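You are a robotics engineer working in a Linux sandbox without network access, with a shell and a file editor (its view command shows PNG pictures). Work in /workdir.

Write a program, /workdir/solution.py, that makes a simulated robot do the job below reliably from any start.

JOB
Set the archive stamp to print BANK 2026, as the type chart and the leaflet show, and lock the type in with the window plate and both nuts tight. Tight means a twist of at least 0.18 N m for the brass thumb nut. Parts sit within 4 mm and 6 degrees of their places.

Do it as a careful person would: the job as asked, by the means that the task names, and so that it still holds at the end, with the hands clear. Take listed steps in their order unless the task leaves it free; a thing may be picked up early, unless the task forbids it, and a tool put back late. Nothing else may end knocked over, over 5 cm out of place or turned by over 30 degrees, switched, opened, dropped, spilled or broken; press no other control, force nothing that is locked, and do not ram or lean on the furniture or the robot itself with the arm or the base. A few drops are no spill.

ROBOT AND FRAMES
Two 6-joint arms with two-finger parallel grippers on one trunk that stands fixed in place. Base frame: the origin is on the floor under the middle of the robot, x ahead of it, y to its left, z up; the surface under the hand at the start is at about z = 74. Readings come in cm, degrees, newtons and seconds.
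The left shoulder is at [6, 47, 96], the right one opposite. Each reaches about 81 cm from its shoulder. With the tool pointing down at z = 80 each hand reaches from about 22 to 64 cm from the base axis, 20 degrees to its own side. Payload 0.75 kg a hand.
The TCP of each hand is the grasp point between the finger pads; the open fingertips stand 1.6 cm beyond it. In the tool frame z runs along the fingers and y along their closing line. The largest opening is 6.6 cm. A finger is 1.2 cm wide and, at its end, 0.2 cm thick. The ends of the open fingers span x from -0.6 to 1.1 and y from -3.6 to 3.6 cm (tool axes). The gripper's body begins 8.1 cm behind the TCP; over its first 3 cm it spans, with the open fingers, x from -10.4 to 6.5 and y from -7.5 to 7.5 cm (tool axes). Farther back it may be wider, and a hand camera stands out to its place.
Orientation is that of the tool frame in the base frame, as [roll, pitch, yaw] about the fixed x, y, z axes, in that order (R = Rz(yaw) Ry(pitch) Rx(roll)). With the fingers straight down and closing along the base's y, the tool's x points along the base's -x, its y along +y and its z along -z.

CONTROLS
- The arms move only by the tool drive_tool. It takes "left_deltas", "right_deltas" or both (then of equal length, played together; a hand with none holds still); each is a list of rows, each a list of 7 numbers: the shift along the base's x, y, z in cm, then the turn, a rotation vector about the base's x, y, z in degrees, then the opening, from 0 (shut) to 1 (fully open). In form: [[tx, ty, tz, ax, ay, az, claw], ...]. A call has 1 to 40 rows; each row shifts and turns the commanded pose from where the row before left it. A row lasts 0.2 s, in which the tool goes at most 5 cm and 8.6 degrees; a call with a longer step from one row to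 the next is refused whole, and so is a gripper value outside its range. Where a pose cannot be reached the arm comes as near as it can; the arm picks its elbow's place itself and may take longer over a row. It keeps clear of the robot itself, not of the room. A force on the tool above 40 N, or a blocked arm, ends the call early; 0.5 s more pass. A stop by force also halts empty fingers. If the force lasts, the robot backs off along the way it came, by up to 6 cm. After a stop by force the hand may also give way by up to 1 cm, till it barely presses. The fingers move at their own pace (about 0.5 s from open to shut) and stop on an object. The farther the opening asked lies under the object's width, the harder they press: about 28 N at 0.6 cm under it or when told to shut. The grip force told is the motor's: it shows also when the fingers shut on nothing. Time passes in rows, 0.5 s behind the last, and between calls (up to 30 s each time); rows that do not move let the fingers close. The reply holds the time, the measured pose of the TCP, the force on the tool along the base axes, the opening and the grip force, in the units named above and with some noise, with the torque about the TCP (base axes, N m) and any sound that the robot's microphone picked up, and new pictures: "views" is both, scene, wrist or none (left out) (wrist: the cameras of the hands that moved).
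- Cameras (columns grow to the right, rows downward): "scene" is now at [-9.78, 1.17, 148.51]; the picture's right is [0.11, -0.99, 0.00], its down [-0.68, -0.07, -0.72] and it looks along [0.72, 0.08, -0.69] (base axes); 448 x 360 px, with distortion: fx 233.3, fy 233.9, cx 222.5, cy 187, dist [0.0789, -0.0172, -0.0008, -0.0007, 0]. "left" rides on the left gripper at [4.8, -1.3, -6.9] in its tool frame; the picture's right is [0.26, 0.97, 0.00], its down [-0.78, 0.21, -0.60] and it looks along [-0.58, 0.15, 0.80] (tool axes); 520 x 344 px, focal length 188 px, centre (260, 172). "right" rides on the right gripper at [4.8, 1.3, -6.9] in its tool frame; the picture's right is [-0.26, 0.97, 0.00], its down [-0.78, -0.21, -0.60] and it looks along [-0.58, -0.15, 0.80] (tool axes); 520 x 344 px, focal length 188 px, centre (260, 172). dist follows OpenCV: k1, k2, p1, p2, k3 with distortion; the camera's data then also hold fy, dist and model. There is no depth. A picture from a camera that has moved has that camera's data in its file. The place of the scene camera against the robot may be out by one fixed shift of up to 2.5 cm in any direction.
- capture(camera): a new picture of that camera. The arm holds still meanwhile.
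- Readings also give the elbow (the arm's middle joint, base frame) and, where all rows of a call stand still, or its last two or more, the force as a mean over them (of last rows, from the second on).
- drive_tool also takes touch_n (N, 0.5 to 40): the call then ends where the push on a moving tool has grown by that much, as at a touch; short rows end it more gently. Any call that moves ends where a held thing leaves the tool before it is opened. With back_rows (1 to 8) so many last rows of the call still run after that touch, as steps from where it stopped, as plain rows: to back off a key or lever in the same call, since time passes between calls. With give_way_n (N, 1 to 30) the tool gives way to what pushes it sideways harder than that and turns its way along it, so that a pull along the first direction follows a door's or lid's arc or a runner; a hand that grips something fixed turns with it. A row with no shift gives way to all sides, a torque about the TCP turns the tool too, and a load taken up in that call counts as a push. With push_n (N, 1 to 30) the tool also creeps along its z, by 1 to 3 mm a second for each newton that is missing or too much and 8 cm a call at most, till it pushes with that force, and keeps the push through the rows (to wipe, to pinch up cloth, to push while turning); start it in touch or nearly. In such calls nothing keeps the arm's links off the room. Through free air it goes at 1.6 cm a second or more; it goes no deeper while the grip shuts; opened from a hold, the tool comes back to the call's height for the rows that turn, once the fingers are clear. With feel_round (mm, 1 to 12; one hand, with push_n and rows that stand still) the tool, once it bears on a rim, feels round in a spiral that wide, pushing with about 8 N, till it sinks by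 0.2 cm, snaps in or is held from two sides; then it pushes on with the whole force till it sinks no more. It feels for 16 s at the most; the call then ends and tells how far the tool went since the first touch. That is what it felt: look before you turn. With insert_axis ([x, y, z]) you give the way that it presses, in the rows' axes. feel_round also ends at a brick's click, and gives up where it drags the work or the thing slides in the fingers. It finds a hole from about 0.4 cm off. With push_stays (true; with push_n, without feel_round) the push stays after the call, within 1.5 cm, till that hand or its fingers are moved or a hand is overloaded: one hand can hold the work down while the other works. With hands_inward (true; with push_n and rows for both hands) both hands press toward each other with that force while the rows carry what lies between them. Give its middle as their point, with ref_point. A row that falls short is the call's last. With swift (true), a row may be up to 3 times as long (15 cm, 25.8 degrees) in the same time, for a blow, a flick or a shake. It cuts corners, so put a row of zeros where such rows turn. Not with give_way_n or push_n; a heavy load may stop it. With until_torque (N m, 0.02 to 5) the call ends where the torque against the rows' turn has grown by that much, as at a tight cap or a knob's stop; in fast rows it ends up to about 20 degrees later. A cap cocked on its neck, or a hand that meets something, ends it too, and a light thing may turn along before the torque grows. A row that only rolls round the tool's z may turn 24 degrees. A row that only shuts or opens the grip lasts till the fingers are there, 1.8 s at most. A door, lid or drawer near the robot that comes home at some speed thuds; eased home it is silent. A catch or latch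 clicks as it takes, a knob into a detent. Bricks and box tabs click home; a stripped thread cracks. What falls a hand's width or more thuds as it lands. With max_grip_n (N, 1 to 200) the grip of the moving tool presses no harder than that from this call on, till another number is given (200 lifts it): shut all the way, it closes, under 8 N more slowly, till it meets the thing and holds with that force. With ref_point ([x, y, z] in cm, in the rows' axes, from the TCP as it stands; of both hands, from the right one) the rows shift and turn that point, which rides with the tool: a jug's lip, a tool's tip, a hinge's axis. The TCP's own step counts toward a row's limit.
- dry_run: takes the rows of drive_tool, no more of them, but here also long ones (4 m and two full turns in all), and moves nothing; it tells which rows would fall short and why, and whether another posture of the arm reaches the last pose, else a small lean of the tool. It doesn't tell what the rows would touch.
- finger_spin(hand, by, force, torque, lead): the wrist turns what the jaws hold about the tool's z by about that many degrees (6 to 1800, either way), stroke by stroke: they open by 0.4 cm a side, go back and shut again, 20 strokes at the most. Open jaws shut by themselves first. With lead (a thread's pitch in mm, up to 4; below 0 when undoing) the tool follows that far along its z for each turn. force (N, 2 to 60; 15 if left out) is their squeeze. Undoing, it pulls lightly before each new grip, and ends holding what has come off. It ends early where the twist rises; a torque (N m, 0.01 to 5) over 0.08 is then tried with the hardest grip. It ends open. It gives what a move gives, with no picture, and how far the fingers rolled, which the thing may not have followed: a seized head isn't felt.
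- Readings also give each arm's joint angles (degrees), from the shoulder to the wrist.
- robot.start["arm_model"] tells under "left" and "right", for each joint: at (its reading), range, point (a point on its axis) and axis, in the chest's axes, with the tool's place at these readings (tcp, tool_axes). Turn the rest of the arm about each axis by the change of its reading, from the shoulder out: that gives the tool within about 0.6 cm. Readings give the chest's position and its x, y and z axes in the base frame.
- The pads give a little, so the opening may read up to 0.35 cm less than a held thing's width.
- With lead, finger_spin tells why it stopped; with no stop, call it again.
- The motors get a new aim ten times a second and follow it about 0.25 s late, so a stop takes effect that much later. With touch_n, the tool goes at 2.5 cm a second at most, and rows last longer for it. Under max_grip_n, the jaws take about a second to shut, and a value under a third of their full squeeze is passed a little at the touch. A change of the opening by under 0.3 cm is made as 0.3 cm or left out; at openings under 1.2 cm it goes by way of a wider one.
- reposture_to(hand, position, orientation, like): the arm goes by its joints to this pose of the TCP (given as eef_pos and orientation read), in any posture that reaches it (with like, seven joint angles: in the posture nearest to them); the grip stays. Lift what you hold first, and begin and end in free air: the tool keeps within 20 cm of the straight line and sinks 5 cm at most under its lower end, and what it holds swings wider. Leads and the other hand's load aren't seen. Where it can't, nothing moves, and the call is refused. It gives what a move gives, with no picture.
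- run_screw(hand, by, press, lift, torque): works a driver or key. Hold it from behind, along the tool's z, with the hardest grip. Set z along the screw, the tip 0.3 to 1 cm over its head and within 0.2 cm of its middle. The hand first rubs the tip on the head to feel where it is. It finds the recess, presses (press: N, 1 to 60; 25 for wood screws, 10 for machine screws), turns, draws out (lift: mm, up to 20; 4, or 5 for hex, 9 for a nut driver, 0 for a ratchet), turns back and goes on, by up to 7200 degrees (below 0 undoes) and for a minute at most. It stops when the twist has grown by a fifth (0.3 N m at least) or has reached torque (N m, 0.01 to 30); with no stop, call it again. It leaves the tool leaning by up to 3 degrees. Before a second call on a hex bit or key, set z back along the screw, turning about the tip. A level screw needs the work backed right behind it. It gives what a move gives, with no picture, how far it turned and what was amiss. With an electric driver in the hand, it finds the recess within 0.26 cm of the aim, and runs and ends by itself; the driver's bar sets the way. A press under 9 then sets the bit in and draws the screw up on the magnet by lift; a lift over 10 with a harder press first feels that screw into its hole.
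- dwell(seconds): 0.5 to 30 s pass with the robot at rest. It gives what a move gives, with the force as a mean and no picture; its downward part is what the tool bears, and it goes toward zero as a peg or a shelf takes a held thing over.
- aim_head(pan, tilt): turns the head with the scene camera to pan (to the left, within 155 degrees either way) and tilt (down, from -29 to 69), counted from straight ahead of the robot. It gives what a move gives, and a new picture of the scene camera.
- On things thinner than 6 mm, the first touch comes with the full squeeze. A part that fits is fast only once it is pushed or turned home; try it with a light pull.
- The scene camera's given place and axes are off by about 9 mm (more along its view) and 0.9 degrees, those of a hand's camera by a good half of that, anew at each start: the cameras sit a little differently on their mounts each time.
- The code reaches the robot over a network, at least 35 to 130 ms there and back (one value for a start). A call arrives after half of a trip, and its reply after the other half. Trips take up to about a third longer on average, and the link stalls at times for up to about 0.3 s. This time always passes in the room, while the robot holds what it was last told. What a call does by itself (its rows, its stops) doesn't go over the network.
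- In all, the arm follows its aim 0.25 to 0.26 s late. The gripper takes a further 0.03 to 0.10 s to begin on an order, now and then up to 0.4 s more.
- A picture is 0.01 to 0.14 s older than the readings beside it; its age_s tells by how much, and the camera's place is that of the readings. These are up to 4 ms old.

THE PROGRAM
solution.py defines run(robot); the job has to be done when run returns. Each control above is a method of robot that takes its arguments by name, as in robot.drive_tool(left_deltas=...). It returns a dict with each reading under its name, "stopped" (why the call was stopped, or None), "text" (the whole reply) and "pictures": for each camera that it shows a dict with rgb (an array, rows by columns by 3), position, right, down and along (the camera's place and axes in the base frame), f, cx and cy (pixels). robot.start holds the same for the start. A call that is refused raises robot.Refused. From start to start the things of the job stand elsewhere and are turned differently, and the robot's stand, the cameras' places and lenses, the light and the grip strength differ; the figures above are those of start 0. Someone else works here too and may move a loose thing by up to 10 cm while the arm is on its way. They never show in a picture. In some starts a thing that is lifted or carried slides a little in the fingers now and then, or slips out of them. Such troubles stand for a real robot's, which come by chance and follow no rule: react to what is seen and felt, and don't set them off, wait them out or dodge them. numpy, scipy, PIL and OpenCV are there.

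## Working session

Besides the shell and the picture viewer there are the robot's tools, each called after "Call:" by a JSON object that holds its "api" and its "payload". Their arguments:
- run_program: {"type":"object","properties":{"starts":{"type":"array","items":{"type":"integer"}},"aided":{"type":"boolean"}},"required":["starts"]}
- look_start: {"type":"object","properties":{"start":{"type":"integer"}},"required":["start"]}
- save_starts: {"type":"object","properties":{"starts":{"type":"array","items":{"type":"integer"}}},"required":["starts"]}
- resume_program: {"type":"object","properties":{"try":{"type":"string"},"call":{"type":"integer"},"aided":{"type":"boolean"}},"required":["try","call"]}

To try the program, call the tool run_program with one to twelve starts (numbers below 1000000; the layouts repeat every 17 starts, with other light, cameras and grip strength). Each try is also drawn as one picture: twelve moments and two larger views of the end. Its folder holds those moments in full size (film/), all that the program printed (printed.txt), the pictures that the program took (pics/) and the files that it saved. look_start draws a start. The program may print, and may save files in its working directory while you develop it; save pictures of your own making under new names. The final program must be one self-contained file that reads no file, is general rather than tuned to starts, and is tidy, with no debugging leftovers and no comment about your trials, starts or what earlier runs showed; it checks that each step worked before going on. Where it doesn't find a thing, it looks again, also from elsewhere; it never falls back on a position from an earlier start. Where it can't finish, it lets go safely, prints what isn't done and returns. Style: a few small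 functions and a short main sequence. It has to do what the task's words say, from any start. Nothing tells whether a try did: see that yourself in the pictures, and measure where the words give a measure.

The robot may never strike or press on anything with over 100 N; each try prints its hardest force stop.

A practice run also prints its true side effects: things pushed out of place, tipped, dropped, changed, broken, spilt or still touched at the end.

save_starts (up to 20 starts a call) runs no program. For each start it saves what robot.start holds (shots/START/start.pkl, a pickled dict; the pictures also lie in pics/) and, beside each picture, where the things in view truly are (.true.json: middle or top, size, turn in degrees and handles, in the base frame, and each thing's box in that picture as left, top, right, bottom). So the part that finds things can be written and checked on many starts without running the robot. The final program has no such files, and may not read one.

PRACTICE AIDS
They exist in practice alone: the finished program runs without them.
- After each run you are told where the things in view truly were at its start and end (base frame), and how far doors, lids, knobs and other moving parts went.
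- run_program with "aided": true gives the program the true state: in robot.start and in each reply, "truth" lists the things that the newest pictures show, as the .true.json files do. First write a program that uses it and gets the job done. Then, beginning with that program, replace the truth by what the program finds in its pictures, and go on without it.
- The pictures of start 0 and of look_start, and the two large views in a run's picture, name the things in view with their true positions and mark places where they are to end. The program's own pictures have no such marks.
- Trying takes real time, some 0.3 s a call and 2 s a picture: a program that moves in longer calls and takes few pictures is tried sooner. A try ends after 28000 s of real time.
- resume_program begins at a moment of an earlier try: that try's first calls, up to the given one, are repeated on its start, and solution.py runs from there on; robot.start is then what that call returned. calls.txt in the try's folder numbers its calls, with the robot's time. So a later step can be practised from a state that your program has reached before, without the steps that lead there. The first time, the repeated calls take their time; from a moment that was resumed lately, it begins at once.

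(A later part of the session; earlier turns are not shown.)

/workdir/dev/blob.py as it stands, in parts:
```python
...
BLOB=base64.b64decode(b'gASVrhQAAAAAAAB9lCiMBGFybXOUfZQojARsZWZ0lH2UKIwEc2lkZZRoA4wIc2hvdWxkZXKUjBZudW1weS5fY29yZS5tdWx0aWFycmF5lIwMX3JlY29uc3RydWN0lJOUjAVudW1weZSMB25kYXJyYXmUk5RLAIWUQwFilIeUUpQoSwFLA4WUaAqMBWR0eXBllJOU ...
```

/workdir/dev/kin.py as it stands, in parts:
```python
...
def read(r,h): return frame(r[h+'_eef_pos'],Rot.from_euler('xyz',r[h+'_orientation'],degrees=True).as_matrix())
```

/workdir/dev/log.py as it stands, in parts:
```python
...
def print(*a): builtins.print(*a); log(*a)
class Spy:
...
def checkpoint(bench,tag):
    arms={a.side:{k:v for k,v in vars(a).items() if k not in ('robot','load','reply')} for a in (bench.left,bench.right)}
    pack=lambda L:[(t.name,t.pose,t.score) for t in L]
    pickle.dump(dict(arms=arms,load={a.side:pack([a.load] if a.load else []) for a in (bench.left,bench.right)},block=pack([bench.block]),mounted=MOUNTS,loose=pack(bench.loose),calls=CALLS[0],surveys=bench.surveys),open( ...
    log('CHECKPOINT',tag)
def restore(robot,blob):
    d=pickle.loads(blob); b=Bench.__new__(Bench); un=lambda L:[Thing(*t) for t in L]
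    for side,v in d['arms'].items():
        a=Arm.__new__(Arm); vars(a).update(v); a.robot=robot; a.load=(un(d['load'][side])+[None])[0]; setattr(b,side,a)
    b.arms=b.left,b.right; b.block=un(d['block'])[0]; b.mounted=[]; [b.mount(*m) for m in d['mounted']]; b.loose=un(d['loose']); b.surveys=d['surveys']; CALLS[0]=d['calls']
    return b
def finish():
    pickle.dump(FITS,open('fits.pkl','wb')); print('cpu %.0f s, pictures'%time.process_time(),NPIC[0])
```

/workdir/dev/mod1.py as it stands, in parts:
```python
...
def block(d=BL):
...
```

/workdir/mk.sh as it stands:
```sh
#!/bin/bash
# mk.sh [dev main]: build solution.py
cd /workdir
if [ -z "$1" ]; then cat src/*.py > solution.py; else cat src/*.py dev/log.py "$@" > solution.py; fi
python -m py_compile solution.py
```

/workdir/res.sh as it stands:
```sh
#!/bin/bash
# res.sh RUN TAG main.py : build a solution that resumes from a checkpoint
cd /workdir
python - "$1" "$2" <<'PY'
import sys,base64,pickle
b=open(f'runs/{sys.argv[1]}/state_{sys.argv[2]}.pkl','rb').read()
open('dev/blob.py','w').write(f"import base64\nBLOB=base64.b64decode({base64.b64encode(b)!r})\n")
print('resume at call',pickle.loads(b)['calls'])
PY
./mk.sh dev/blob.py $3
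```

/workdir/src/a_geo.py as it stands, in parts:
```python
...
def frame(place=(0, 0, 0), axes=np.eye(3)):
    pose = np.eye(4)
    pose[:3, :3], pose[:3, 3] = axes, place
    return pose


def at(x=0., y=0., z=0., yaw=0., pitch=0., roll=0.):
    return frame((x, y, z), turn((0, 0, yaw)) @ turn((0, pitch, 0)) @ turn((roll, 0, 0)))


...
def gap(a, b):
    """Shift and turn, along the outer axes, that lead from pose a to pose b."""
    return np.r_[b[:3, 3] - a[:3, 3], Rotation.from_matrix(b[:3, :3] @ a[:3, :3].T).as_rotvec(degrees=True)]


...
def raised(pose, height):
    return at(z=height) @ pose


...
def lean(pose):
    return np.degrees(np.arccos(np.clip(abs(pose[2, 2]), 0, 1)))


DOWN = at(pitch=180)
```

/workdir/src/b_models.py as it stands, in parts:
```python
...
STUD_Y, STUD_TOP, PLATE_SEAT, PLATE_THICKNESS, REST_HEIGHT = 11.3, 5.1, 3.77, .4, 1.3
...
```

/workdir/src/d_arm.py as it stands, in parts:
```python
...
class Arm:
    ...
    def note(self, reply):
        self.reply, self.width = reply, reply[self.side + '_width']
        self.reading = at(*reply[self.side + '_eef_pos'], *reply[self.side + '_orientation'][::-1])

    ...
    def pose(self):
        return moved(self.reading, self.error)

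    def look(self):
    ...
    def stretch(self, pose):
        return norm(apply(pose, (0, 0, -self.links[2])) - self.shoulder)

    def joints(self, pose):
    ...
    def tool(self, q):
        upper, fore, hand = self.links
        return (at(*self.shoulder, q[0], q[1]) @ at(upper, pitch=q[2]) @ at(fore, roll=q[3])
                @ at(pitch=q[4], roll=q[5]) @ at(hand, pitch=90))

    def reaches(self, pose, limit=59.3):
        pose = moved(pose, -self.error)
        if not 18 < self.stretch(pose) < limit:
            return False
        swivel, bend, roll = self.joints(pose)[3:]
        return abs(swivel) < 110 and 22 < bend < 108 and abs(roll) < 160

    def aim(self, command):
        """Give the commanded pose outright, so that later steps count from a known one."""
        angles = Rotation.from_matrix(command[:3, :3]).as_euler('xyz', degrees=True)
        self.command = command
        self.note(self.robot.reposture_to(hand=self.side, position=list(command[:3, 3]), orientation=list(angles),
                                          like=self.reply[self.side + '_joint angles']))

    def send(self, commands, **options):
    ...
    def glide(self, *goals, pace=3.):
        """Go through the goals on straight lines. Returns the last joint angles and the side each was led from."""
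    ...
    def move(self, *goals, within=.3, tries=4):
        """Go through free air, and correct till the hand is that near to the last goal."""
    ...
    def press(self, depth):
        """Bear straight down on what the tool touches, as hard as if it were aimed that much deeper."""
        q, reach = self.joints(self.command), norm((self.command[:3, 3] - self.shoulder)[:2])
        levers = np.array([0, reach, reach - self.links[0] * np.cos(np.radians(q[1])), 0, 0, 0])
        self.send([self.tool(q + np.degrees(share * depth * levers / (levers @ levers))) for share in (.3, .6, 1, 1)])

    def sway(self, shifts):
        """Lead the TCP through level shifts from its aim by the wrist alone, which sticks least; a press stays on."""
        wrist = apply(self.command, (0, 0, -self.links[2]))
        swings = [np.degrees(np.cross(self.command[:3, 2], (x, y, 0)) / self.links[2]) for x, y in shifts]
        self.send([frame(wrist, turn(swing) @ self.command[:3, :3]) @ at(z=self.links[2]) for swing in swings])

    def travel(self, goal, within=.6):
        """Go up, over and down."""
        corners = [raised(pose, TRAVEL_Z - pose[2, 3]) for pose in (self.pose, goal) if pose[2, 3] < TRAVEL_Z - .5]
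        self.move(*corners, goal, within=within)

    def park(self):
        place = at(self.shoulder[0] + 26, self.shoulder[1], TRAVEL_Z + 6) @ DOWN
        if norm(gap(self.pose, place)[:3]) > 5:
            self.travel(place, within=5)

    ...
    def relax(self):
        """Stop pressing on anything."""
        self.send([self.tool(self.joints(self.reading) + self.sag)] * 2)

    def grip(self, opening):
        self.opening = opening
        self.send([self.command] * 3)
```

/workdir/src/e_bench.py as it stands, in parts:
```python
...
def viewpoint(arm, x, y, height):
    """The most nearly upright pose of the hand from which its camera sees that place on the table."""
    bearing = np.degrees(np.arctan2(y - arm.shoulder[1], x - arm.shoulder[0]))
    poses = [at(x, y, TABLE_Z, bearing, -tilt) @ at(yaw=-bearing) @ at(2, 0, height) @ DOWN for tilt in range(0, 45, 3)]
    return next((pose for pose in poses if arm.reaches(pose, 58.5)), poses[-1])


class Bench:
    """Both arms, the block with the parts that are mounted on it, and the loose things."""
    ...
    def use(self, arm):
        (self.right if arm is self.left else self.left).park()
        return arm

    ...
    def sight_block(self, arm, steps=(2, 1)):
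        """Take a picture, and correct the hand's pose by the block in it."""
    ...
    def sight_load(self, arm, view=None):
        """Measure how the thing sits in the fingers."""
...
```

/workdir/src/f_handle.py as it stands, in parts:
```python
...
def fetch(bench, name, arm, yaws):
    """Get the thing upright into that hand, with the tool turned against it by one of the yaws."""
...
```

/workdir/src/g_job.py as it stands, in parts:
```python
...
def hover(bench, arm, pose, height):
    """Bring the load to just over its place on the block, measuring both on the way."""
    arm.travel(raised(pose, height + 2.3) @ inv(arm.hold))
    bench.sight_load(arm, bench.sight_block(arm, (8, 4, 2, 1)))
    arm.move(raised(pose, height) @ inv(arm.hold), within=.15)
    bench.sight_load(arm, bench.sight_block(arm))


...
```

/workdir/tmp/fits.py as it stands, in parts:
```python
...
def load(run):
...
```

```bash
cd /workdir; sed -n 36,40p runs/027_start1/calls.txt | cut -c1-300; sed -n 1,200p runs/027_start1/dev.txt | grep " r to" | cut -c1-200 | sed -n 8,24p; python - <<'EOF'
import pickle
d=pickle.load(open('shots/1/start.pkl','rb')); print(d['arm_model']['right'])
EOF
cat > dev/r9.py <<'EOF'
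def run(robot):
    robot=Spy(robot)
    try:
        bench=restore(robot,BLOB); side=-1; arm=bench.right
        stud=bench.block.pose@at(0,side*STUD_Y,STUD_TOP)
        def place(): return (arm.pose @ arm.hold)[:3,3] - stud[:3,3]
        def show(t): print(t,place(),'cmd',arm.joints(arm.command)[:5],'lead',(arm.joints(arm.command)-arm.joints(arm.reading))[:5],'q',np.array(arm.reply['right_joint angles'])[[0,1,3,5]])
        arm.glide(raised(arm.pose,3)); arm.glide(raised(arm.pose,-1),pace=.3); show('dn')
        for k in range(8):
            arm.sway([(.3*(-1)**k,.3*(-1)**k)]*3); show('sway')
        for k in range(4):
            arm.sway([(0,0)]*3); show('still')
        for k in range(3):
            arm.note(robot.dwell(seconds=1)); show('dwell')
    except Exception: print(traceback.format_exc())
    finish()
EOF
./res.sh 027_start1 over dev/r9.py
```

```text
36 39.3 s capture
37 40.9 s drive_tool
38 40.9 s capture
39 42.7 s drive_tool
40 42.8 s capture
[328]   r to [33.00 1.01 77.46] off [0.02 0.12 0.09 0.00 0.01 -0.14] w 2.5 sag [-0.00 -1.35 -1.10 0.03 0.46 0.13] fr [0.08 1.15 0.39 0.10 0.29 0.10]
[330]   r to [32.92 0.98 75.59] off [0.03 0.23 0.29 0.59 -0.50 -0.22] w 2.5 sag [-0.04 -1.43 -0.79 0.05 0.20 -0.03] fr [0.08 1.14 0.40 0.10 0.30 0.10]
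[331]   r to [32.92 0.98 75.09] off [0.10 0.33 0.79 0.72 -0.32 -0.29] w 2.5 sag [-0.04 -1.43 -0.79 0.05 0.20 -0.03] fr [0.08 1.14 0.40 0.10 0.30 0.10]
[334]   r to [32.34 0.91 79.88] off [-0.06 0.02 -0.03 -0.04 0.08 -0.11] w 4.29 sag [-0.04 -1.43 -0.79 0.05 0.20 -0.03] fr [0.08 1.14 0.40 0.10 0.30 0.10]
[335]   r to [33.01 1.31 83.45] off [0.00 0.03 0.01 0.00 -0.11 0.06] w 4.29 sag [-0.07 -1.45 -0.77 0.04 0.16 -0.10] fr [0.08 1.15 0.41 0.10 0.29 0.10]
[337]   r to [32.60 1.33 79.45] off [-0.04 0.09 -0.02 0.19 -0.05 -0.05] w 4.29 sag [-0.11 -1.45 -0.76 0.12 0.20 -0.12] fr [0.08 1.15 0.41 0.10 0.29 0.10]
[339]   r to [32.81 1.45 75.95] off [0.04 0.01 -0.06 -0.02 0.10 -0.10] w 4.29 sag [-0.14 -1.45 -0.77 0.09 0.30 -0.15] fr [0.08 1.15 0.41 0.10 0.27 0.10]
[341]   r to [32.94 1.59 79.41] off [-0.02 -0.02 -0.27 0.03 0.15 0.19] w 2.5 sag [-0.11 -1.53 -0.67 0.06 0.25 -0.16] fr [0.08 1.13 0.38 0.10 0.28 0.10]
[342]   r to [44.74 -1.08 84.11] off [-0.24 -0.16 -0.10 -0.32 0.45 -0.00] w 2.5 sag [-0.09 -1.64 -0.72 -0.02 0.37 -0.01] fr [0.08 1.15 0.40 0.12 0.31 0.14]
[344]   r to [44.57 -1.27 81.78] off [-0.04 -0.08 -0.35 0.17 -0.03 -0.02] w 2.5 sag [-0.12 -1.22 -1.52 -0.10 0.49 0.02] fr [0.08 1.17 0.37 0.11 0.31 0.13]
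[345]   r to [44.57 -1.27 81.78] off [0.06 -0.08 0.05 -0.03 -0.25 0.07] w 2.5 sag [-0.09 -1.05 -1.97 -0.15 0.94 0.08] fr [0.08 1.13 0.30 0.10 0.21 0.12]
[348]   r to [44.57 -1.26 81.57] off [0.08 -0.02 -0.01 0.03 -0.07 -0.03] w 2.5 sag [-0.08 -0.90 -2.23 -0.07 1.12 0.13] fr [0.08 1.17 0.36 0.10 0.24 0.13]
[350]   r to [44.57 -1.25 81.02] off [0.17 0.11 0.60 0.07 -0.19 -0.03] w 2.5 sag [-0.05 -0.94 -2.16 -0.06 1.12 0.14] fr [0.09 1.16 0.34 0.10 0.24 0.13]
[365]   r to [44.37 -1.33 82.24] off [-0.05 -0.05 -0.32 -0.02 0.15 0.09] w 2.5 sag [-0.05 -0.94 -2.16 -0.06 1.12 0.14] fr [0.09 1.16 0.34 0.10 0.24 0.13]
[366]   r to [44.87 -1.25 81.57] off [-0.11 -0.17 -0.09 -0.32 0.14 0.13] w 2.5 sag [-0.05 -0.94 -2.16 -0.06 1.12 0.14] fr [0.09 1.16 0.34 0.10 0.24 0.13]
[367]   r to [44.87 -1.25 81.57] off [-0.01 -0.07 -0.01 -0.15 -0.02 -0.25] w 2.5 sag [-0.05 -0.78 -2.55 0.00 1.20 0.21] fr [0.09 1.19 0.43 0.10 0.26 0.14]
[369]   r to [44.87 -1.25 81.01] off [-0.03 0.04 -0.13 -0.08 0.18 -0.06] w 2.5 sag [-0.05 -0.73 -2.67 0.06 1.22 0.09] fr [0.09 1.21 0.45 0.11 0.27 0.11]
{'at': [62.21, 28.26, 0.0, 53.35, 0.2, 99.1, 62.02], 'range': [[-175.0, 175.0], [-104.0, 70.0], [0.0, 0.0], [2.0, 178.0], [-175.0, 175.0], [-105.0, 126.0], [-175.0, 175.0]], 'point': [[6.0, -47.0, -4.8], [6.0, -47.0, 0.0], [6.0, -47.0, 0.0], [15.07, -29.79, 23.6], [24.29, -12.29, 26.52], [28.91, -3.54, 27.98], [28.81, -3.63, 17.51]], 'axis': [[0.0, 0.0, 1.0], [-0.8847, 0.4662, 0.0], [0.0, 0.0, 0.0], [-0.8847, 0.4662, 0.0], [0.4612, 0.8752, 0.1459], [-0.8849, 0.4658, 0.0034], [-0.0088, -0.0094, -0.9999]], 'slides': [False, False, False, False, False, False, False], 'tcp': [28.74, -3.72, 8.01], 'tool_axes': [[-1.0, -0.0031, 0.0081], [-0.0032, 1.0, -0.0094], [-0.008, -0.0094, -0.9999]]}
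resume at call 346
```

Call:
{"api": "resume_program", "payload": {"try": "027_start1", "call": 346, "aided": true}}

```text
start 1: the program ran to its end; ended at 562 s after 17 calls; force stops 0; side effects: stamp nut is still touched; picture: runs/028_start1/film.png
truly, at the start (base frame, cm): letter b type middle [47.7, 35.8, 75.3], turned -91.0 degrees; letter a type middle [33.2, -3.8, 75.3], turned -100.0 degrees; letter n type middle [48.7, 46.7, 75.3], turned -67.0 degrees; letter k type middle [56.9, -23.4, 75.3], turned -55.0 degrees; type spacer middle [44.8, 31.9, 75.0], turned -102.0 degrees; figure two type middle [55.4, -3.1, 75.3], turned -77.0 degrees; figure nought type middle [37.2, 25.3, 75.3], turned -75.0 degrees; figure two type middle [42.4, 47.1, 75.3], turned -81.0 degrees; figure six type middle [41.2, -12.6, 75.3], turned -79.0 degrees; window plate middle [56.0, 35.7, 75.5], turned -89.0 degrees; brass thumb nut middle [60.6, 1.9, 74.5], turned 121.0 degrees; brass thumb nut middle [57.7, -12.1, 74.5], turned 94.0 degrees; figure five type middle [43.0, 36.5, 75.3], turned -86.0 degrees; plate rest middle [56.0, 35.7, 74.6], turned -89.0 degrees; stamp block middle [45.0, 10.0, 76.6], turned -90.0 degrees; letter x type middle [49.0, -16.5, 75.3], turned -97.0 degrees
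truly, at the end (base frame, cm): letter b type middle [44.9, 3.3, 78.3], turned -90.0 degrees; letter a type middle [44.9, 5.2, 78.3], turned -90.0 degrees; letter n type middle [44.9, 7.0, 78.3], turned -90.0 degrees; letter k type middle [44.9, 8.9, 78.3], turned -90.0 degrees; type spacer middle [44.9, 10.3, 78.0], turned -90.0 degrees; figure two type middle [45.0, 14.7, 78.3], turned -90.0 degrees; figure nought type middle [45.0, 13.2, 78.3], turned -90.0 degrees; figure two type middle [45.0, 11.6, 78.3], turned -90.0 degrees; figure six type middle [45.0, 16.3, 78.3], turned -90.0 degrees; window plate middle [45.0, 9.9, 78.0], turned -90.0 degrees; brass thumb nut middle [44.8, -1.9, 81.4], turned 118.0 degrees; stamp block middle [44.9, 9.9, 76.6], turned -90.0 degrees; letter x type middle [49.0, -16.5, 75.3], turned -97.0 degrees; figure five type middle [43.0, 36.5, 75.3], turned -86.0 degrees; plate rest middle [56.0, 35.7, 74.6], turned -89.0 degrees; type chart middle [80.6, -9.1, 83.5], turned -64.0 degrees
dn [0.04 -0.07 2.64] cmd [47.28 -19.17 21.58 4.90 84.27] lead [-0.05 0.17 -1.96 -0.12 1.07] q [47.30 59.30 35.00 83.10]
sway [0.20 -0.09 2.50] cmd [47.28 -19.17 21.58 4.85 83.06] lead [-0.03 0.09 -2.06 0.11 0.27] q [47.30 59.40 35.00 82.70]
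sway [0.18 -0.08 2.48] cmd [47.28 -19.17 21.58 4.90 84.27] lead [-0.01 0.09 -2.12 0.06 1.51] q [47.30 59.40 35.00 82.70]
sway [0.36 0.14 2.24] cmd [47.28 -19.17 21.58 4.85 83.06] lead [-0.04 -0.23 -1.97 0.05 1.09] q [47.30 59.80 34.70 82.10]
sway [0.03 -0.25 2.23] cmd [47.28 -19.17 21.58 4.90 84.27] lead [-0.03 -0.22 -1.95 0.12 0.95] q [47.30 59.90 34.70 83.40]
sway [0.29 0.10 2.21] cmd [47.28 -19.17 21.58 4.85 83.05] lead [-0.03 -0.33 -1.83 -0.04 0.81] q [47.30 59.90 34.70 82.30]
sway [-0.02 -0.26 2.05] cmd [47.28 -19.17 21.58 4.90 84.27] lead [-0.03 -0.29 -2.16 0.03 1.11] q [47.30 59.90 35.00 83.20]
sway [0.25 0.02 1.86] cmd [47.28 -19.17 21.58 4.85 83.05] lead [-0.01 -0.38 -2.38 -0.03 1.21] q [47.30 59.90 35.30 81.90]
sway [-0.12 -0.37 1.66] cmd [47.28 -19.17 21.58 4.90 84.26] lead [-0.03 -0.27 -2.95 0.06 1.58] q [47.30 59.90 35.70 82.90]
still [-0.13 -0.37 1.66] cmd [47.28 -19.17 21.58 4.90 84.26] lead [-0.04 -0.24 -3.01 0.06 1.61] q [47.30 59.90 35.70 82.90]
still [-0.13 -0.38 1.65] cmd [47.28 -19.17 21.58 4.90 84.26] lead [-0.04 -0.40 -2.71 0.07 1.38] q [47.30 59.90 35.70 82.90]
still [-0.13 -0.39 1.65] cmd [47.28 -19.17 21.58 4.90 84.26] lead [-0.03 -0.36 -2.78 0.07 1.41] q [47.30 59.90 35.70 82.90]
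still [-0.13 -0.39 1.65] cmd [47.28 -19.17 21.58 4.90 84.26] lead [-0.03 -0.36 -2.78 0.07 1.41] q [47.30 59.90 35.70 82.90]
dwell [-0.14 -0.39 1.65] cmd [47.28 -19.17 21.58 4.90 84.26] lead [-0.04 -0.33 -2.84 0.07 1.44] q [47.30 59.90 35.70 82.90]
dwell [-0.14 -0.39 1.64] cmd [47.28 -19.17 21.58 4.90 84.26] lead [-0.04 -0.34 -2.85 0.07 1.45] q [47.30 59.90 35.70 82.90]
dwell [-0.14 -0.40 1.64] cmd [47.28 -19.17 21.58 4.90 84.26] lead [-0.03 -0.30 -2.92 0.07 1.49] q [47.30 59.90 35.70 82.90]
cpu 0 s, pictures 0
```

```bash
cd /workdir; cat > dev/r9.py <<'EOF'
def run(robot):
    robot=Spy(robot)
    try:
        bench=restore(robot,BLOB); side=-1; arm=bench.right
        stud=bench.block.pose@at(0,side*STUD_Y,STUD_TOP)
        def place(): return (arm.pose @ arm.hold)[:3,3] - stud[:3,3]
        def show(t): print(t,place(),'st %.2f'%arm.stretch(arm.command),'cmd',arm.joints(arm.command)[1:3],'lead',(arm.joints(arm.command)-arm.joints(arm.reading))[[1,2,4]],arm.reply['text'].split('head pan')[-1][18:100].replace('\n','|'))
        arm.send([raised(arm.command,4)]*2); show('up')
        q=arm.joints(arm.command)
        def go(e,t):
            a=arm.joints(arm.command); b=q+np.array([0,-.5,1,0,-.5,0])*(e-q[2])
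            arm.send([arm.tool(a+(b-a)*s) for s in np.linspace(0,1,5)[1:]]); show(t)
        for e in (26,32,40): go(e,'in')
        arm.aim(arm.command); show('aim')
        for e in (32,26,22,19,16,13,10): go(e,'out')
        for e in (16,22,26,32,40): go(e,'in')
        arm.aim(arm.command); show('aim')
    except Exception: print(traceback.format_exc())
    finish()
EOF
./res.sh 027_start1 over dev/r9.py
```

```text
resume at call 346
```

Call:
{"api": "resume_program", "payload": {"try": "027_start1", "call": 346}}

```text
start 1: the program ran to its end; ended at 563 s after 18 calls; force stops 0; side effects: stamp nut is still touched; picture: runs/029_start1/film.png
truly, at the start (base frame, cm): letter b type middle [47.7, 35.8, 75.3], turned -91.0 degrees; letter a type middle [33.2, -3.8, 75.3], turned -100.0 degrees; letter n type middle [48.7, 46.7, 75.3], turned -67.0 degrees; letter k type middle [56.9, -23.4, 75.3], turned -55.0 degrees; type spacer middle [44.8, 31.9, 75.0], turned -102.0 degrees; figure two type middle [55.4, -3.1, 75.3], turned -77.0 degrees; figure nought type middle [37.2, 25.3, 75.3], turned -75.0 degrees; figure two type middle [42.4, 47.1, 75.3], turned -81.0 degrees; figure six type middle [41.2, -12.6, 75.3], turned -79.0 degrees; window plate middle [56.0, 35.7, 75.5], turned -89.0 degrees; brass thumb nut middle [60.6, 1.9, 74.5], turned 121.0 degrees; brass thumb nut middle [57.7, -12.1, 74.5], turned 94.0 degrees; figure five type middle [43.0, 36.5, 75.3], turned -86.0 degrees; plate rest middle [56.0, 35.7, 74.6], turned -89.0 degrees; stamp block middle [45.0, 10.0, 76.6], turned -90.0 degrees; letter x type middle [49.0, -16.5, 75.3], turned -97.0 degrees
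truly, at the end (base frame, cm): letter b type middle [44.9, 3.3, 78.3], turned -90.0 degrees; letter a type middle [44.9, 5.2, 78.3], turned -90.0 degrees; letter n type middle [44.9, 7.0, 78.3], turned -90.0 degrees; letter k type middle [44.9, 8.9, 78.3], turned -90.0 degrees; figure two type middle [45.0, 14.7, 78.3], turned -90.0 degrees; figure nought type middle [45.0, 13.2, 78.3], turned -90.0 degrees; figure two type middle [45.0, 11.6, 78.3], turned -90.0 degrees; figure six type middle [45.0, 16.3, 78.3], turned -90.0 degrees; window plate middle [45.0, 9.9, 78.0], turned -90.0 degrees; brass thumb nut middle [60.6, 1.9, 74.5], turned 121.0 degrees; brass thumb nut middle [42.9, -3.9, 82.2], turned 117.0 degrees; stamp block middle [44.9, 9.9, 76.6], turned -90.0 degrees; letter x type middle [49.0, -16.5, 75.3], turned -97.0 degrees; figure five type middle [43.0, 36.5, 75.3], turned -86.0 degrees; plate rest middle [56.0, 35.7, 74.6], turned -89.0 degrees; type chart middle [80.6, -9.1, 83.5], turned -64.0 degrees
up [-0.17 -0.27 3.60] st 59.97 cmd [-18.79 16.30] lead [0.22 -4.72 2.51] ]
in [-0.80 -1.00 2.49] st 59.03 cmd [-23.64 26.00] lead [-2.48 -1.35 0.74] ]
in [-1.38 -1.65 2.41] st 58.23 cmd [-26.64 32.00] lead [-2.54 -1.22 0.50] ]
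in [-2.22 -2.59 2.33] st 56.93 cmd [-30.64 40.00] lead [-2.38 -1.42 0.87] ]
aim [-2.19 -2.60 2.68] st 56.93 cmd [-30.64 40.00] lead [-2.30 -0.89 0.16] ]
out [-0.99 -1.26 4.67] st 58.23 cmd [-26.64 32.00] lead [-0.62 -0.61 0.11] ]
out [-0.54 -0.62 4.76] st 59.03 cmd [-23.64 26.00] lead [-0.70 -0.50 -0.06] ]
out [-0.19 -0.30 4.87] st 59.47 cmd [-21.64 22.00] lead [-0.84 -0.13 -0.30] ]
out [-0.06 -0.13 4.87] st 59.75 cmd [-20.14 19.00] lead [-0.52 -0.82 0.05] ]
out [0.22 -0.01 4.85] st 59.99 cmd [-18.64 16.00] lead [-0.65 -0.64 0.03] ]
out [0.34 0.16 4.86] st 60.19 cmd [-17.14 13.00] lead [-0.63 -0.70 0.08] ]
out [0.47 0.33 4.89] st 60.35 cmd [-15.64 10.00] lead [-1.07 0.23 -0.38] ]
in [-0.08 -0.29 2.57] st 59.99 cmd [-18.64 16.00] lead [-3.59 0.85 -0.80] ]
in [-0.43 -0.67 2.63] st 59.47 cmd [-21.64 22.00] lead [-3.46 0.78 -0.86] ]
in [-0.71 -0.95 2.61] st 59.03 cmd [-23.64 26.00] lead [-3.26 0.43 -0.50] ]
in [-1.24 -1.58 2.44] st 58.23 cmd [-26.64 32.00] lead [-3.15 0.03 -0.22] ]
in [-2.10 -2.40 2.43] st 56.93 cmd [-30.64 40.00] lead [-3.38 0.69 -0.66] ]
aim [-2.10 -2.41 2.44] st 56.93 cmd [-30.64 40.00] lead [-3.35 0.65 -0.65] ]
cpu 0 s, pictures 0
```

```bash
cd /workdir; cat > dev/r9.py <<'EOF'
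def run(robot):
    robot=Spy(robot)
    try:
        bench=Bench(robot); arm=bench.right
        P=at(44.5,-2,88,50)@DOWN
        def cal(t):
            arm.travel(P,within=3); q=arm.joints(P)+(0,-2,0,0,0,0); L=[]
            for s in (1,-1,1,-1):
                a=arm.joints(arm.command); b=q+s*np.array([1,3,2,1,1,1])
                arm.send([arm.tool(a+(b-a)*s) for s in np.linspace(0,1,5)[1:]]); L.append(b-arm.joints(arm.reading))
            print(t,'sag',np.mean(L,0),'fr',(L[0]+L[2]-L[1]-L[3])/4,'rep',L[0]-L[2],L[1]-L[3])
        cal('fresh')
        for k in range(10): arm.travel(at(35+(k%2)*10,-20+k,85,30*(k%3))@DOWN,within=3)
        cal('moved'); arm.aim(arm.command); cal('aimed')
        for y, way in zip((-3,-22), (1, -1)):
            for x in (25, 34, 43, 52, 61)[::way]: arm.travel(viewpoint(arm, x, y, 14), within=1.5)
        cal('survey'); arm.aim(arm.command); cal('aimed')
        arm.park(); cal('park'); arm.aim(arm.command); cal('aimed')
        for k in range(4): arm.grip(3); arm.grip(0)
        cal('grips'); arm.aim(arm.command); cal('aimed')
    except Exception: print(traceback.format_exc())
    finish()
EOF
./mk.sh dev/r9.py
```

```text
(no output)
```

Call:
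{"api": "run_program", "payload": {"starts": [1]}}

```text
start 1: the program ran to its end; ended at 139 s after 80 calls; force stops 0; side effects: none; picture: runs/030_start1/film.png
truly, at the start (base frame, cm): letter b type middle [47.7, 35.8, 75.3], turned -91.0 degrees; letter a type middle [33.2, -3.8, 75.3], turned -100.0 degrees; letter n type middle [48.7, 46.7, 75.3], turned -67.0 degrees; letter k type middle [56.9, -23.4, 75.3], turned -55.0 degrees; type spacer middle [44.8, 31.9, 75.0], turned -102.0 degrees; figure two type middle [55.4, -3.1, 75.3], turned -77.0 degrees; figure nought type middle [37.2, 25.3, 75.3], turned -75.0 degrees; figure two type middle [42.4, 47.1, 75.3], turned -81.0 degrees; figure six type middle [41.2, -12.6, 75.3], turned -79.0 degrees; window plate middle [56.0, 35.7, 75.5], turned -89.0 degrees; brass thumb nut middle [60.6, 1.9, 74.5], turned 121.0 degrees; brass thumb nut middle [57.7, -12.1, 74.5], turned 94.0 degrees; figure five type middle [43.0, 36.5, 75.3], turned -86.0 degrees; plate rest middle [56.0, 35.7, 74.6], turned -89.0 degrees; stamp block middle [45.0, 10.0, 76.6], turned -90.0 degrees; letter x type middle [49.0, -16.5, 75.3], turned -97.0 degrees
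truly, at the end (base frame, cm): letter b type middle [47.7, 35.8, 75.3], turned -91.0 degrees; letter a type middle [33.2, -3.8, 75.3], turned -100.0 degrees; letter n type middle [48.7, 46.7, 75.3], turned -67.0 degrees; letter k type middle [56.9, -23.4, 75.3], turned -55.0 degrees; type spacer middle [44.8, 31.9, 75.0], turned -102.0 degrees; figure two type middle [55.4, -3.1, 75.3], turned -77.0 degrees; figure nought type middle [37.2, 25.3, 75.3], turned -75.0 degrees; figure two type middle [42.4, 47.1, 75.3], turned -81.0 degrees; figure six type middle [41.2, -12.6, 75.3], turned -79.0 degrees; window plate middle [56.0, 35.7, 75.5], turned -89.0 degrees; brass thumb nut middle [57.7, -12.1, 74.5], turned 94.0 degrees; stamp block middle [45.0, 10.0, 76.6], turned -90.0 degrees; letter x type middle [49.0, -16.5, 75.3], turned -97.0 degrees; figure five type middle [43.0, 36.5, 75.3], turned -86.0 degrees; plate rest middle [56.0, 35.7, 74.6], turned -89.0 degrees; type chart middle [80.6, -9.1, 83.5], turned -64.0 degrees
fresh sag [0.02 -1.65 -1.33 0.01 0.50 0.04] fr [0.07 -0.06 2.06 0.17 -0.96 0.13] rep [0.07 0.31 -2.67 0.01 1.46 0.09] [0.12 -1.00 1.65 0.09 -0.75 0.13]
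moved sag [0.04 -2.66 1.49 0.01 -0.97 -0.11] fr [0.11 0.21 2.00 0.15 -0.97 0.16] rep [-0.00 0.15 0.00 -0.01 0.05 -0.10] [0.04 -0.28 0.00 0.12 -0.12 -0.14]
aimed sag [0.02 -0.88 -2.09 -0.06 0.90 0.03] fr [0.15 0.59 1.12 0.15 -0.44 0.26] rep [0.11 -0.75 0.76 0.00 0.19 0.01] [0.21 3.00 -5.39 0.16 3.10 0.28]
survey sag [-0.11 -1.42 -0.60 -0.06 0.20 -0.08] fr [0.19 1.09 -0.09 0.14 0.26 0.23] rep [0.15 -1.62 2.80 -0.19 -1.28 0.11] [-0.26 0.65 0.00 0.01 0.15 -0.26]
aimed sag [-0.01 -1.45 -0.63 -0.01 0.15 0.00] fr [0.13 0.95 -0.12 0.14 0.16 0.20] rep [-0.06 0.47 -0.72 0.08 0.35 -0.25] [0.10 0.17 0.00 -0.10 -0.07 -0.01]
park sag [0.06 -2.02 -0.15 -0.08 -0.04 0.06] fr [0.12 1.09 0.36 0.12 0.02 0.23] rep [-0.06 0.76 -1.68 0.09 0.63 -0.14] [0.13 0.50 0.00 -0.03 -0.09 0.33]
aimed sag [-0.05 -1.15 -1.77 0.02 0.74 0.01] fr [0.17 0.94 0.45 0.07 -0.16 0.19] rep [0.05 -1.06 1.10 -0.02 -0.73 -0.16] [0.18 1.98 -3.43 -0.12 1.95 0.03]
grips sag [-0.01 -2.13 -0.23 -0.01 -0.26 -0.06] fr [0.16 0.26 1.69 0.08 -0.64 0.16] rep [-0.03 -1.94 3.12 0.17 -1.77 -0.23] [-0.02 -1.38 2.81 0.01 -1.33 -0.09]
aimed sag [-0.05 -1.71 -0.50 0.02 0.25 -0.03] fr [0.16 1.18 0.19 0.11 0.05 0.22] rep [0.19 -2.16 3.33 -0.09 -2.27 0.14] [-0.09 0.70 -0.36 0.02 0.25 -0.40]
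cpu 1 s, pictures 0
```

```bash
cd /workdir; sed -i 's/P=at(44.5,-2,88,50)@DOWN/P=at(43.5,-3.5,85,50)@DOWN/' dev/r9.py; ./mk.sh dev/r9.py
```

```text
(no output)
```

Call:
{"api": "run_program", "payload": {"starts": [1], "aided": true}}

```text
start 1: the program ran to its end; ended at 137 s after 80 calls; force stops 0; side effects: none; picture: runs/031_start1/film.png
truly, at the start (base frame, cm): letter b type middle [47.7, 35.8, 75.3], turned -91.0 degrees; letter a type middle [33.2, -3.8, 75.3], turned -100.0 degrees; letter n type middle [48.7, 46.7, 75.3], turned -67.0 degrees; letter k type middle [56.9, -23.4, 75.3], turned -55.0 degrees; type spacer middle [44.8, 31.9, 75.0], turned -102.0 degrees; figure two type middle [55.4, -3.1, 75.3], turned -77.0 degrees; figure nought type middle [37.2, 25.3, 75.3], turned -75.0 degrees; figure two type middle [42.4, 47.1, 75.3], turned -81.0 degrees; figure six type middle [41.2, -12.6, 75.3], turned -79.0 degrees; window plate middle [56.0, 35.7, 75.5], turned -89.0 degrees; brass thumb nut middle [60.6, 1.9, 74.5], turned 121.0 degrees; brass thumb nut middle [57.7, -12.1, 74.5], turned 94.0 degrees; figure five type middle [43.0, 36.5, 75.3], turned -86.0 degrees; plate rest middle [56.0, 35.7, 74.6], turned -89.0 degrees; stamp block middle [45.0, 10.0, 76.6], turned -90.0 degrees; letter x type middle [49.0, -16.5, 75.3], turned -97.0 degrees
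truly, at the end (base frame, cm): letter b type middle [47.7, 35.8, 75.3], turned -91.0 degrees; letter a type middle [33.2, -3.8, 75.3], turned -100.0 degrees; letter n type middle [48.7, 46.7, 75.3], turned -67.0 degrees; letter k type middle [56.9, -23.4, 75.3], turned -55.0 degrees; type spacer middle [44.8, 31.9, 75.0], turned -102.0 degrees; figure two type middle [55.4, -3.1, 75.3], turned -77.0 degrees; figure nought type middle [37.2, 25.3, 75.3], turned -75.0 degrees; figure two type middle [42.4, 47.1, 75.3], turned -81.0 degrees; figure six type middle [41.2, -12.6, 75.3], turned -79.0 degrees; window plate middle [56.0, 35.7, 75.5], turned -89.0 degrees; brass thumb nut middle [57.7, -12.1, 74.5], turned 94.0 degrees; stamp block middle [45.0, 10.0, 76.6], turned -90.0 degrees; letter x type middle [49.0, -16.5, 75.3], turned -97.0 degrees; figure five type middle [43.0, 36.5, 75.3], turned -86.0 degrees; plate rest middle [56.0, 35.7, 74.6], turned -89.0 degrees; type chart middle [80.6, -9.1, 83.5], turned -64.0 degrees
fresh sag [0.04 -1.53 -0.86 -0.01 0.28 0.00] fr [0.09 1.09 0.88 0.20 -0.00 0.22] rep [-0.03 0.17 -0.70 0.20 0.43 -0.05] [0.09 0.00 0.08 -0.21 0.11 0.02]
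moved sag [0.13 -1.76 -0.51 -0.06 0.03 0.12] fr [0.10 1.12 0.85 0.16 -0.19 0.26] rep [-0.06 -0.17 0.11 -0.01 -0.44 -0.16] [0.11 0.30 -0.72 -0.20 0.52 0.03]
aimed sag [-0.03 -1.37 -0.68 0.05 0.14 -0.08] fr [0.18 1.02 0.84 0.12 -0.05 0.13] rep [0.14 -0.24 -0.07 -0.19 0.11 0.16] [0.19 0.26 -0.80 0.13 0.04 -0.13]
survey sag [-0.17 -1.61 -0.46 0.12 0.03 -0.20] fr [0.23 1.29 0.47 0.06 0.18 0.26] rep [0.02 -0.34 0.36 0.19 -0.22 -0.20] [-0.25 -0.27 0.13 -0.11 0.14 0.16]
aimed sag [0.02 -1.90 -0.03 -0.08 -0.11 0.07] fr [0.16 1.46 -0.05 0.08 0.43 0.29] rep [0.01 0.30 -0.68 -0.21 0.18 -0.06] [0.15 -0.14 0.27 -0.31 0.05 0.09]
park sag [0.05 -2.21 0.62 -0.03 -0.39 0.09] fr [0.15 1.19 0.38 0.03 0.17 0.32] rep [-0.03 0.58 -1.18 0.01 0.89 0.18] [0.17 0.25 -0.18 -0.11 -0.17 0.19]
aimed sag [-0.04 -1.54 -0.72 0.01 0.13 -0.05] fr [0.18 1.39 0.10 0.17 0.44 0.14] rep [0.11 0.08 -0.62 -0.20 -0.06 0.04] [0.06 0.46 -1.11 -0.10 0.45 0.17]
grips sag [-0.06 -1.66 -0.31 0.15 -0.10 -0.01] fr [0.12 1.22 0.49 0.20 0.25 0.30] rep [-0.04 -0.18 0.52 0.11 -0.33 0.04] [0.05 -0.84 1.60 -0.11 -0.66 0.08]
aimed sag [-0.05 -1.81 -0.13 0.09 -0.12 -0.04] fr [0.19 1.47 -0.04 0.04 0.48 0.20] rep [0.17 -0.27 0.56 -0.10 -0.18 -0.02] [-0.10 0.48 -1.21 0.09 0.54 0.18]
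cpu 1 s, pictures 0
```

```bash
cd /workdir; cat > dev/nutlib.py <<'EOF'
def truth(arm,y):
    if 'now' not in TRUTH: return
    arm.look()
    t=min((t for t in TRUTH['now'] if 'nut' in t['name']),key=lambda t:abs(t['centre'][1]-y)+abs(t['centre'][0]-45)); b=[t for t in TRUTH['now'] if 'block' in t['name']]
    print('   true',t['centre'],t['yaw'],t['tilt'],t['foot_top_z'],[(t['centre'],t['yaw'],t['tilt']) for t in b])
def slant(arm,stud):
    bearing = np.degrees(np.arctan2(*(stud[:3, 3] - arm.shoulder)[1::-1]))
    tilt=next((tilt for tilt in np.arange(0, 14, .5) if arm.reaches(at(*stud[:3, 3], bearing, -tilt) @ at(z=2.5) @ DOWN, LIMIT)),14)
    return bearing,tilt
def over(bench,arm,stud):
    bench.use(arm)
    b,t=slant(arm,stud); arm.travel(at(*stud[:3,3]+(0,0,5),b,-t-3)@DOWN); bench.sight_block(arm,(8,4,2,1))
    b,t=slant(arm,stud); print('lean',t)
    global grip_pose
    g=grip_pose; grip_pose=lambda n,y,tt=-t: g(n,y,tt); err=arm.error
    fetch(bench, 'nut', arm, sorted(range(-180, 180, 15), key=abs)); grip_pose=g; arm.error=err
    tool=at(*stud[:3, 3], b, -t)@DOWN
    pose = frame(stud[:3, 3], (tool @ arm.hold)[:3, :3])
    arm.aim(arm.command)
    hover(bench, arm, pose, .8)
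def find_hole(arm,stud,radius=.2,off=(0,0)):
    centre=last=np.zeros(2)
    for _ in range(14):
        ends=[]
        for angles in np.radians(np.arange(30,361,30)).reshape(2,6):
            points=centre+radius*np.c_[np.cos(angles),np.sin(angles)]
            arm.sway(points-last); last=points[-1]; ends.append(gap(stud,arm.pose@arm.hold)[:3])
        spread,middle=norm((ends[0]-ends[1])[:2]),np.mean(ends,0)
        print('  r %.2f spread %.2f'%(radius,spread),middle)
        if spread<.35 and radius>.65:
            arm.sway([centre-last]*2); return True
        centre=centre-.6*(middle[:2]-off)
        if spread>1.5*radius: arm.press(.3)
        radius=radius+.12 if spread<.6 else max(radius-.25,.15)
LIMIT=58.7
EOF
cat > dev/r8.py <<'EOF'
def run(robot):
    robot=Spy(robot)
    try:
        bench=restore(robot,BLOB); side=SIDE; arm=bench.right if side<0 else bench.left
        stud=bench.block.pose@at(0,side*STUD_Y,STUD_TOP)
        if not arm.load: over(bench,arm,stud); checkpoint(bench,'over')
        def place(): return (arm.pose @ arm.hold)[:3,3] - stud[:3,3]
        def show(t): print(t,place(),'lean %.1f'%lean(arm.pose@arm.hold),arm.width)
        axes=arm.pose[:3,:3]
        for off in OFFS:
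            goal=lambda z: frame(stud[:3,3]+(*off,z)-axes@arm.hold[:3,3],axes)
            arm.move(goal(.7),within=.25); bench.sight_load(arm,bench.sight_block(arm)); show('above')
            arm.glide(goal(.1),pace=.3); arm.sway([off-place()[:2]]*2)
            for _ in range(4):
                arm.press(.4); show('pressed')
                if place()[2]<.2: break
            ok=find_hole(arm,stud,off=off); show('found %s'%ok)
            truth(arm,stud[1,3])
            if off is not OFFS[-1]: arm.relax(); arm.glide(raised(arm.pose,1.5))
        checkpoint(bench,'on')
    except Exception: print(traceback.format_exc())
    finish()
SIDE=-1; OFFS=[(0,0),(.25,0),(0,-.25),(-.18,.18),(0,0)]; OFFS=[np.array(o) for o in OFFS]
EOF
./res.sh 022_start1 p "dev/nutlib.py dev/r8.py"
```

```text
resume at call 315
```

Call:
{"api": "resume_program", "payload": {"try": "022_start1", "call": 315, "aided": true}}

```text
start 1: the program ran to its end; ended at 746 s after 168 calls; force stops 0; side effects: stamp nut is still touched; picture: runs/032_start1/film.png
truly, at the start (base frame, cm): letter b type middle [47.7, 35.8, 75.3], turned -91.0 degrees; letter a type middle [33.2, -3.8, 75.3], turned -100.0 degrees; letter n type middle [48.7, 46.7, 75.3], turned -67.0 degrees; letter k type middle [56.9, -23.4, 75.3], turned -55.0 degrees; type spacer middle [44.8, 31.9, 75.0], turned -102.0 degrees; figure two type middle [55.4, -3.1, 75.3], turned -77.0 degrees; figure nought type middle [37.2, 25.3, 75.3], turned -75.0 degrees; figure two type middle [42.4, 47.1, 75.3], turned -81.0 degrees; figure six type middle [41.2, -12.6, 75.3], turned -79.0 degrees; window plate middle [56.0, 35.7, 75.5], turned -89.0 degrees; brass thumb nut middle [60.6, 1.9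, 74.5], turned 121.0 degrees; brass thumb nut middle [57.7, -12.1, 74.5], turned 94.0 degrees; figure five type middle [43.0, 36.5, 75.3], turned -86.0 degrees; plate rest middle [56.0, 35.7, 74.6], turned -89.0 degrees; stamp block middle [45.0, 10.0, 76.6], turned -90.0 degrees; letter x type middle [49.0, -16.5, 75.3], turned -97.0 degrees
truly, at the end (base frame, cm): letter b type middle [44.9, 3.4, 78.3], turned -90.0 degrees; letter a type middle [44.9, 5.2, 78.3], turned -90.0 degrees; letter n type middle [44.9, 7.1, 78.3], turned -90.0 degrees; letter k type middle [44.9, 9.0, 78.3], turned -90.0 degrees; type spacer middle [44.9, 10.3, 78.0], turned -90.0 degrees; figure two type middle [44.9, 14.8, 78.3], turned -90.0 degrees; figure nought type middle [44.9, 13.2, 78.3], turned -90.0 degrees; figure two type middle [44.9, 11.6, 78.3], turned -90.0 degrees; figure six type middle [44.9, 16.4, 78.3], turned -90.0 degrees; window plate middle [44.9, 9.9, 78.0], turned -90.0 degrees; brass thumb nut middle [44.9, -1.4, 79.4], turned 127.0 degrees; stamp block middle [45.0, 9.9, 76.6], turned -90.0 degrees; letter x type middle [49.0, -16.5, 75.3], turned -97.0 degrees; figure five type middle [43.0, 36.5, 75.3], turned -86.0 degrees; plate rest middle [56.0, 35.7, 74.6], turned -89.0 degrees; type chart middle [80.6, -9.1, 83.5], turned -64.0 degrees
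ead 0.24 [-0.05 -0.07 -0.45]
found True [-0.03 -0.08 -0.53] lean 0.9 2.4
   true [45.0, -1.3, 79.3] 127.0 1 [78.8, 79.9] [([45.0, 10.0, 76.6], -90.0, 0)]
above [0.24 0.16 0.71] lean 1.3 2.4
pressed [0.09 0.11 -0.52] lean 0.9 2.4
  r 0.20 spread 0.05 [0.07 0.10 -0.54]
  r 0.32 spread 0.03 [0.09 0.10 -0.56]
  r 0.44 spread 0.05 [0.08 0.08 -0.60]
  r 0.56 spread 0.02 [0.12 0.13 -0.68]
  r 0.68 spread 0.15 [0.10 0.15 -0.74]
found True [0.14 0.13 -0.76] lean 1.8 2.4
   true [45.1, -1.4, 79.3] 128.0 0 [78.8, 79.9] [([45.0, 9.9, 76.6], -90.0, 0)]
above [-0.04 -0.31 0.81] lean 0.8 2.4
pressed [0.07 -0.14 -0.22] lean 1.6 2.4
  r 0.20 spread 0.21 [0.05 -0.13 -0.21]
  r 0.32 spread 0.16 [0.17 -0.14 -0.24]
  r 0.44 spread 0.29 [0.02 -0.17 -0.35]
  r 0.56 spread 0.77 [-0.18 -0.39 -0.41]
  r 0.31 spread 0.04 [-0.07 -0.43 -0.45]
  r 0.43 spread 0.56 [0.06 -0.35 -0.50]
  r 0.55 spread 0.65 [-0.14 -0.20 -0.50]
  r 0.30 spread 0.38 [0.18 -0.36 -0.55]
  r 0.42 spread 0.65 [0.04 -0.22 -0.58]
  r 0.17 spread 0.03 [0.00 -0.38 -0.64]
  r 0.29 spread 0.18 [-0.02 -0.27 -0.61]
  r 0.41 spread 0.17 [-0.06 0.12 -0.70]
  r 0.53 spread 1.04 [0.20 -0.34 -0.81]
  r 0.28 spread 0.21 [-0.07 -0.81 -1.12]
found None [-0.18 -0.82 -1.18] lean 0.6 2.4
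   true [44.8, -2.4, 79.1] 130.0 26 [77.8, 80.3] [([45.1, 10.1, 76.6], -90.0, 0)]
above [-0.02 -0.00 1.15] lean 4.7 2.4
pressed [-0.21 0.17 -0.07] lean 3.6 2.4
  r 0.20 spread 0.19 [-0.18 0.09 -0.16]
  r 0.32 spread 0.06 [-0.04 -0.00 -0.34]
  r 0.44 spread 0.09 [-0.05 0.01 -0.36]
  r 0.56 spread 0.34 [-0.06 0.15 -0.26]
  r 0.68 spread 0.23 [0.02 0.16 -0.47]
found True [0.02 0.18 -0.50] lean 4.0 2.4
   true [45.0, -1.2, 79.3] 127.0 0 [78.8, 79.9] [([45.0, 10.1, 76.6], -90.0, 0)]
above [0.09 -0.11 0.58] lean 1.8 2.4
pressed [-0.11 -0.14 -0.09] lean 1.6 2.4
  r 0.20 spread 0.37 [-0.19 -0.05 0.11]
  r 0.32 spread 0.64 [-0.09 -0.02 0.13]
  r 0.15 spread 0.27 [-0.17 -0.16 0.09]
  r 0.27 spread 0.57 [0.02 -0.01 0.09]
  r 0.39 spread 0.80 [-0.09 -0.01 0.14]
  r 0.15 spread 0.35 [-0.05 -0.10 -0.17]
  r 0.27 spread 0.57 [-0.09 -0.06 -0.10]
  r 0.39 spread 0.72 [-0.06 -0.07 -0.16]
  r 0.15 spread 0.03 [-0.03 0.03 -0.34]
  r 0.27 spread 0.16 [0.04 0.02 -0.61]
  r 0.39 spread 0.08 [0.07 -0.03 -0.56]
  r 0.51 spread 0.26 [0.13 0.04 -0.53]
  r 0.63 spread 0.20 [-0.00 -0.01 -0.55]
  r 0.75 spread 0.35 [-0.01 -0.04 -0.50]
found True [0.04 -0.07 -0.62] lean 2.3 2.4
   true [44.9, -1.4, 79.4] 127.0 3 [78.8, 80.0] [([45.0, 9.9, 76.6], -90.0, 0)]
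cpu 5 s, pictures 18
```

```bash
cd /workdir; head -40 runs/032_start1/printed.txt
```

```text
lean 3.0
above [0.07 0.01 0.71] lean 0.4 2.46
pressed [0.07 0.10 -0.12] lean 0.7 2.46
  r 0.20 spread 0.05 [-0.01 0.05 -0.43]
  r 0.32 spread 0.13 [-0.04 0.00 -0.43]
  r 0.44 spread 0.14 [-0.05 -0.03 -0.40]
  r 0.56 spread 0.12 [0.02 -0.08 -0.50]
  r 0.68 spread 0.24 [-0.05 -0.07 -0.45]
found True [-0.03 -0.08 -0.53] lean 0.9 2.4
   true [45.0, -1.3, 79.3] 127.0 1 [78.8, 79.9] [([45.0, 10.0, 76.6], -90.0, 0)]
above [0.24 0.16 0.71] lean 1.3 2.4
pressed [0.09 0.11 -0.52] lean 0.9 2.4
  r 0.20 spread 0.05 [0.07 0.10 -0.54]
  r 0.32 spread 0.03 [0.09 0.10 -0.56]
  r 0.44 spread 0.05 [0.08 0.08 -0.60]
  r 0.56 spread 0.02 [0.12 0.13 -0.68]
  r 0.68 spread 0.15 [0.10 0.15 -0.74]
found True [0.14 0.13 -0.76] lean 1.8 2.4
   true [45.1, -1.4, 79.3] 128.0 0 [78.8, 79.9] [([45.0, 9.9, 76.6], -90.0, 0)]
above [-0.04 -0.31 0.81] lean 0.8 2.4
pressed [0.07 -0.14 -0.22] lean 1.6 2.4
  r 0.20 spread 0.21 [0.05 -0.13 -0.21]
  r 0.32 spread 0.16 [0.17 -0.14 -0.24]
  r 0.44 spread 0.29 [0.02 -0.17 -0.35]
  r 0.56 spread 0.77 [-0.18 -0.39 -0.41]
  r 0.31 spread 0.04 [-0.07 -0.43 -0.45]
  r 0.43 spread 0.56 [0.06 -0.35 -0.50]
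  r 0.55 spread 0.65 [-0.14 -0.20 -0.50]
  r 0.30 spread 0.38 [0.18 -0.36 -0.55]
  r 0.42 spread 0.65 [0.04 -0.22 -0.58]
  r 0.17 spread 0.03 [0.00 -0.38 -0.64]
  r 0.29 spread 0.18 [-0.02 -0.27 -0.61]
  r 0.41 spread 0.17 [-0.06 0.12 -0.70]
  r 0.53 spread 1.04 [0.20 -0.34 -0.81]
  r 0.28 spread 0.21 [-0.07 -0.81 -1.12]
found None [-0.18 -0.82 -1.18] lean 0.6 2.4
   true [44.8, -2.4, 79.1] 130.0 26 [77.8, 80.3] [([45.1, 10.1, 76.6], -90.0, 0)]
above [-0.02 -0.00 1.15] lean 4.7 2.4
pressed [-0.21 0.17 -0.07] lean 3.6 2.4
  r 0.20 spread 0.19 [-0.18 0.09 -0.16]
```

```bash
cd /workdir; python - <<'EOF'
s=open('dev/nutlib.py').read()
s=s[:s.index('def find_hole')]+'''def swing(arm,stud,shifts):
    """Sway through the shifts, each counted from the present aim; returns the two half-way places."""
    last,ends=np.zeros(2),[]
    for part in np.split(shifts,2):
        arm.sway(part-last); last=part[-1]; ends.append(gap(stud,arm.pose@arm.hold)[:3])
    return ends
def find_hole(arm,stud,off=(0,0)):
    angles=np.radians(np.arange(30,361,30)); circle=np.c_[np.cos(angles),np.sin(angles)]
    radius=.18; arm.sway([(radius,0)])
    for _ in range(10):
        a,b=swing(arm,stud,radius*(circle-(1,0))); spread,middle=norm((a-b)[:2]),(a+b)/2
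        print('  r %.2f spread %.2f'%(radius,spread),middle)
        more=.13*(spread<radius or radius>.2)
        if radius>.4: break
        arm.sway([(more,0)-.7*(middle[:2]-off)]); radius+=more
        if not more: arm.press(.25)
    arm.sway([(-radius,0)])
    across=arm.pose[:2,1]
    arm.sway(np.outer((.25,.5,.7),across))
    a,b=swing(arm,stud,np.outer(np.cos(angles)-1,across)*.7)
    arm.sway([-.7*across]*2)
    print('  test %.2f'%norm((a-b)[:2]),(a+b)/2)
    return norm((a-b)[:2])<.4
LIMIT=58.7
'''
open('dev/nutlib.py','w').write(s)
s=open('dev/r8.py').read()
s=s.replace("""            arm.glide(goal(.1),pace=.3); arm.sway([off-place()[:2]]*2)
            for _ in range(4):
                arm.press(.4); show('pressed')
                if place()[2]<.2: break
""","""            arm.glide(goal(.3),pace=.3); arm.sway([off-place()[:2]]*2); show('near')
""").replace("OFFS=[(0,0),(.25,0),(0,-.25),(-.18,.18),(0,0)]","OFFS=[(0,0),(.15,0),(0,-.2),(-.15,.15),(0,.2),(-.2,-.1)]")
open('dev/r8.py','w').write(s)
EOF
./res.sh 032_start1 over "dev/nutlib.py dev/r8.py"
```

```text
resume at call 345
```

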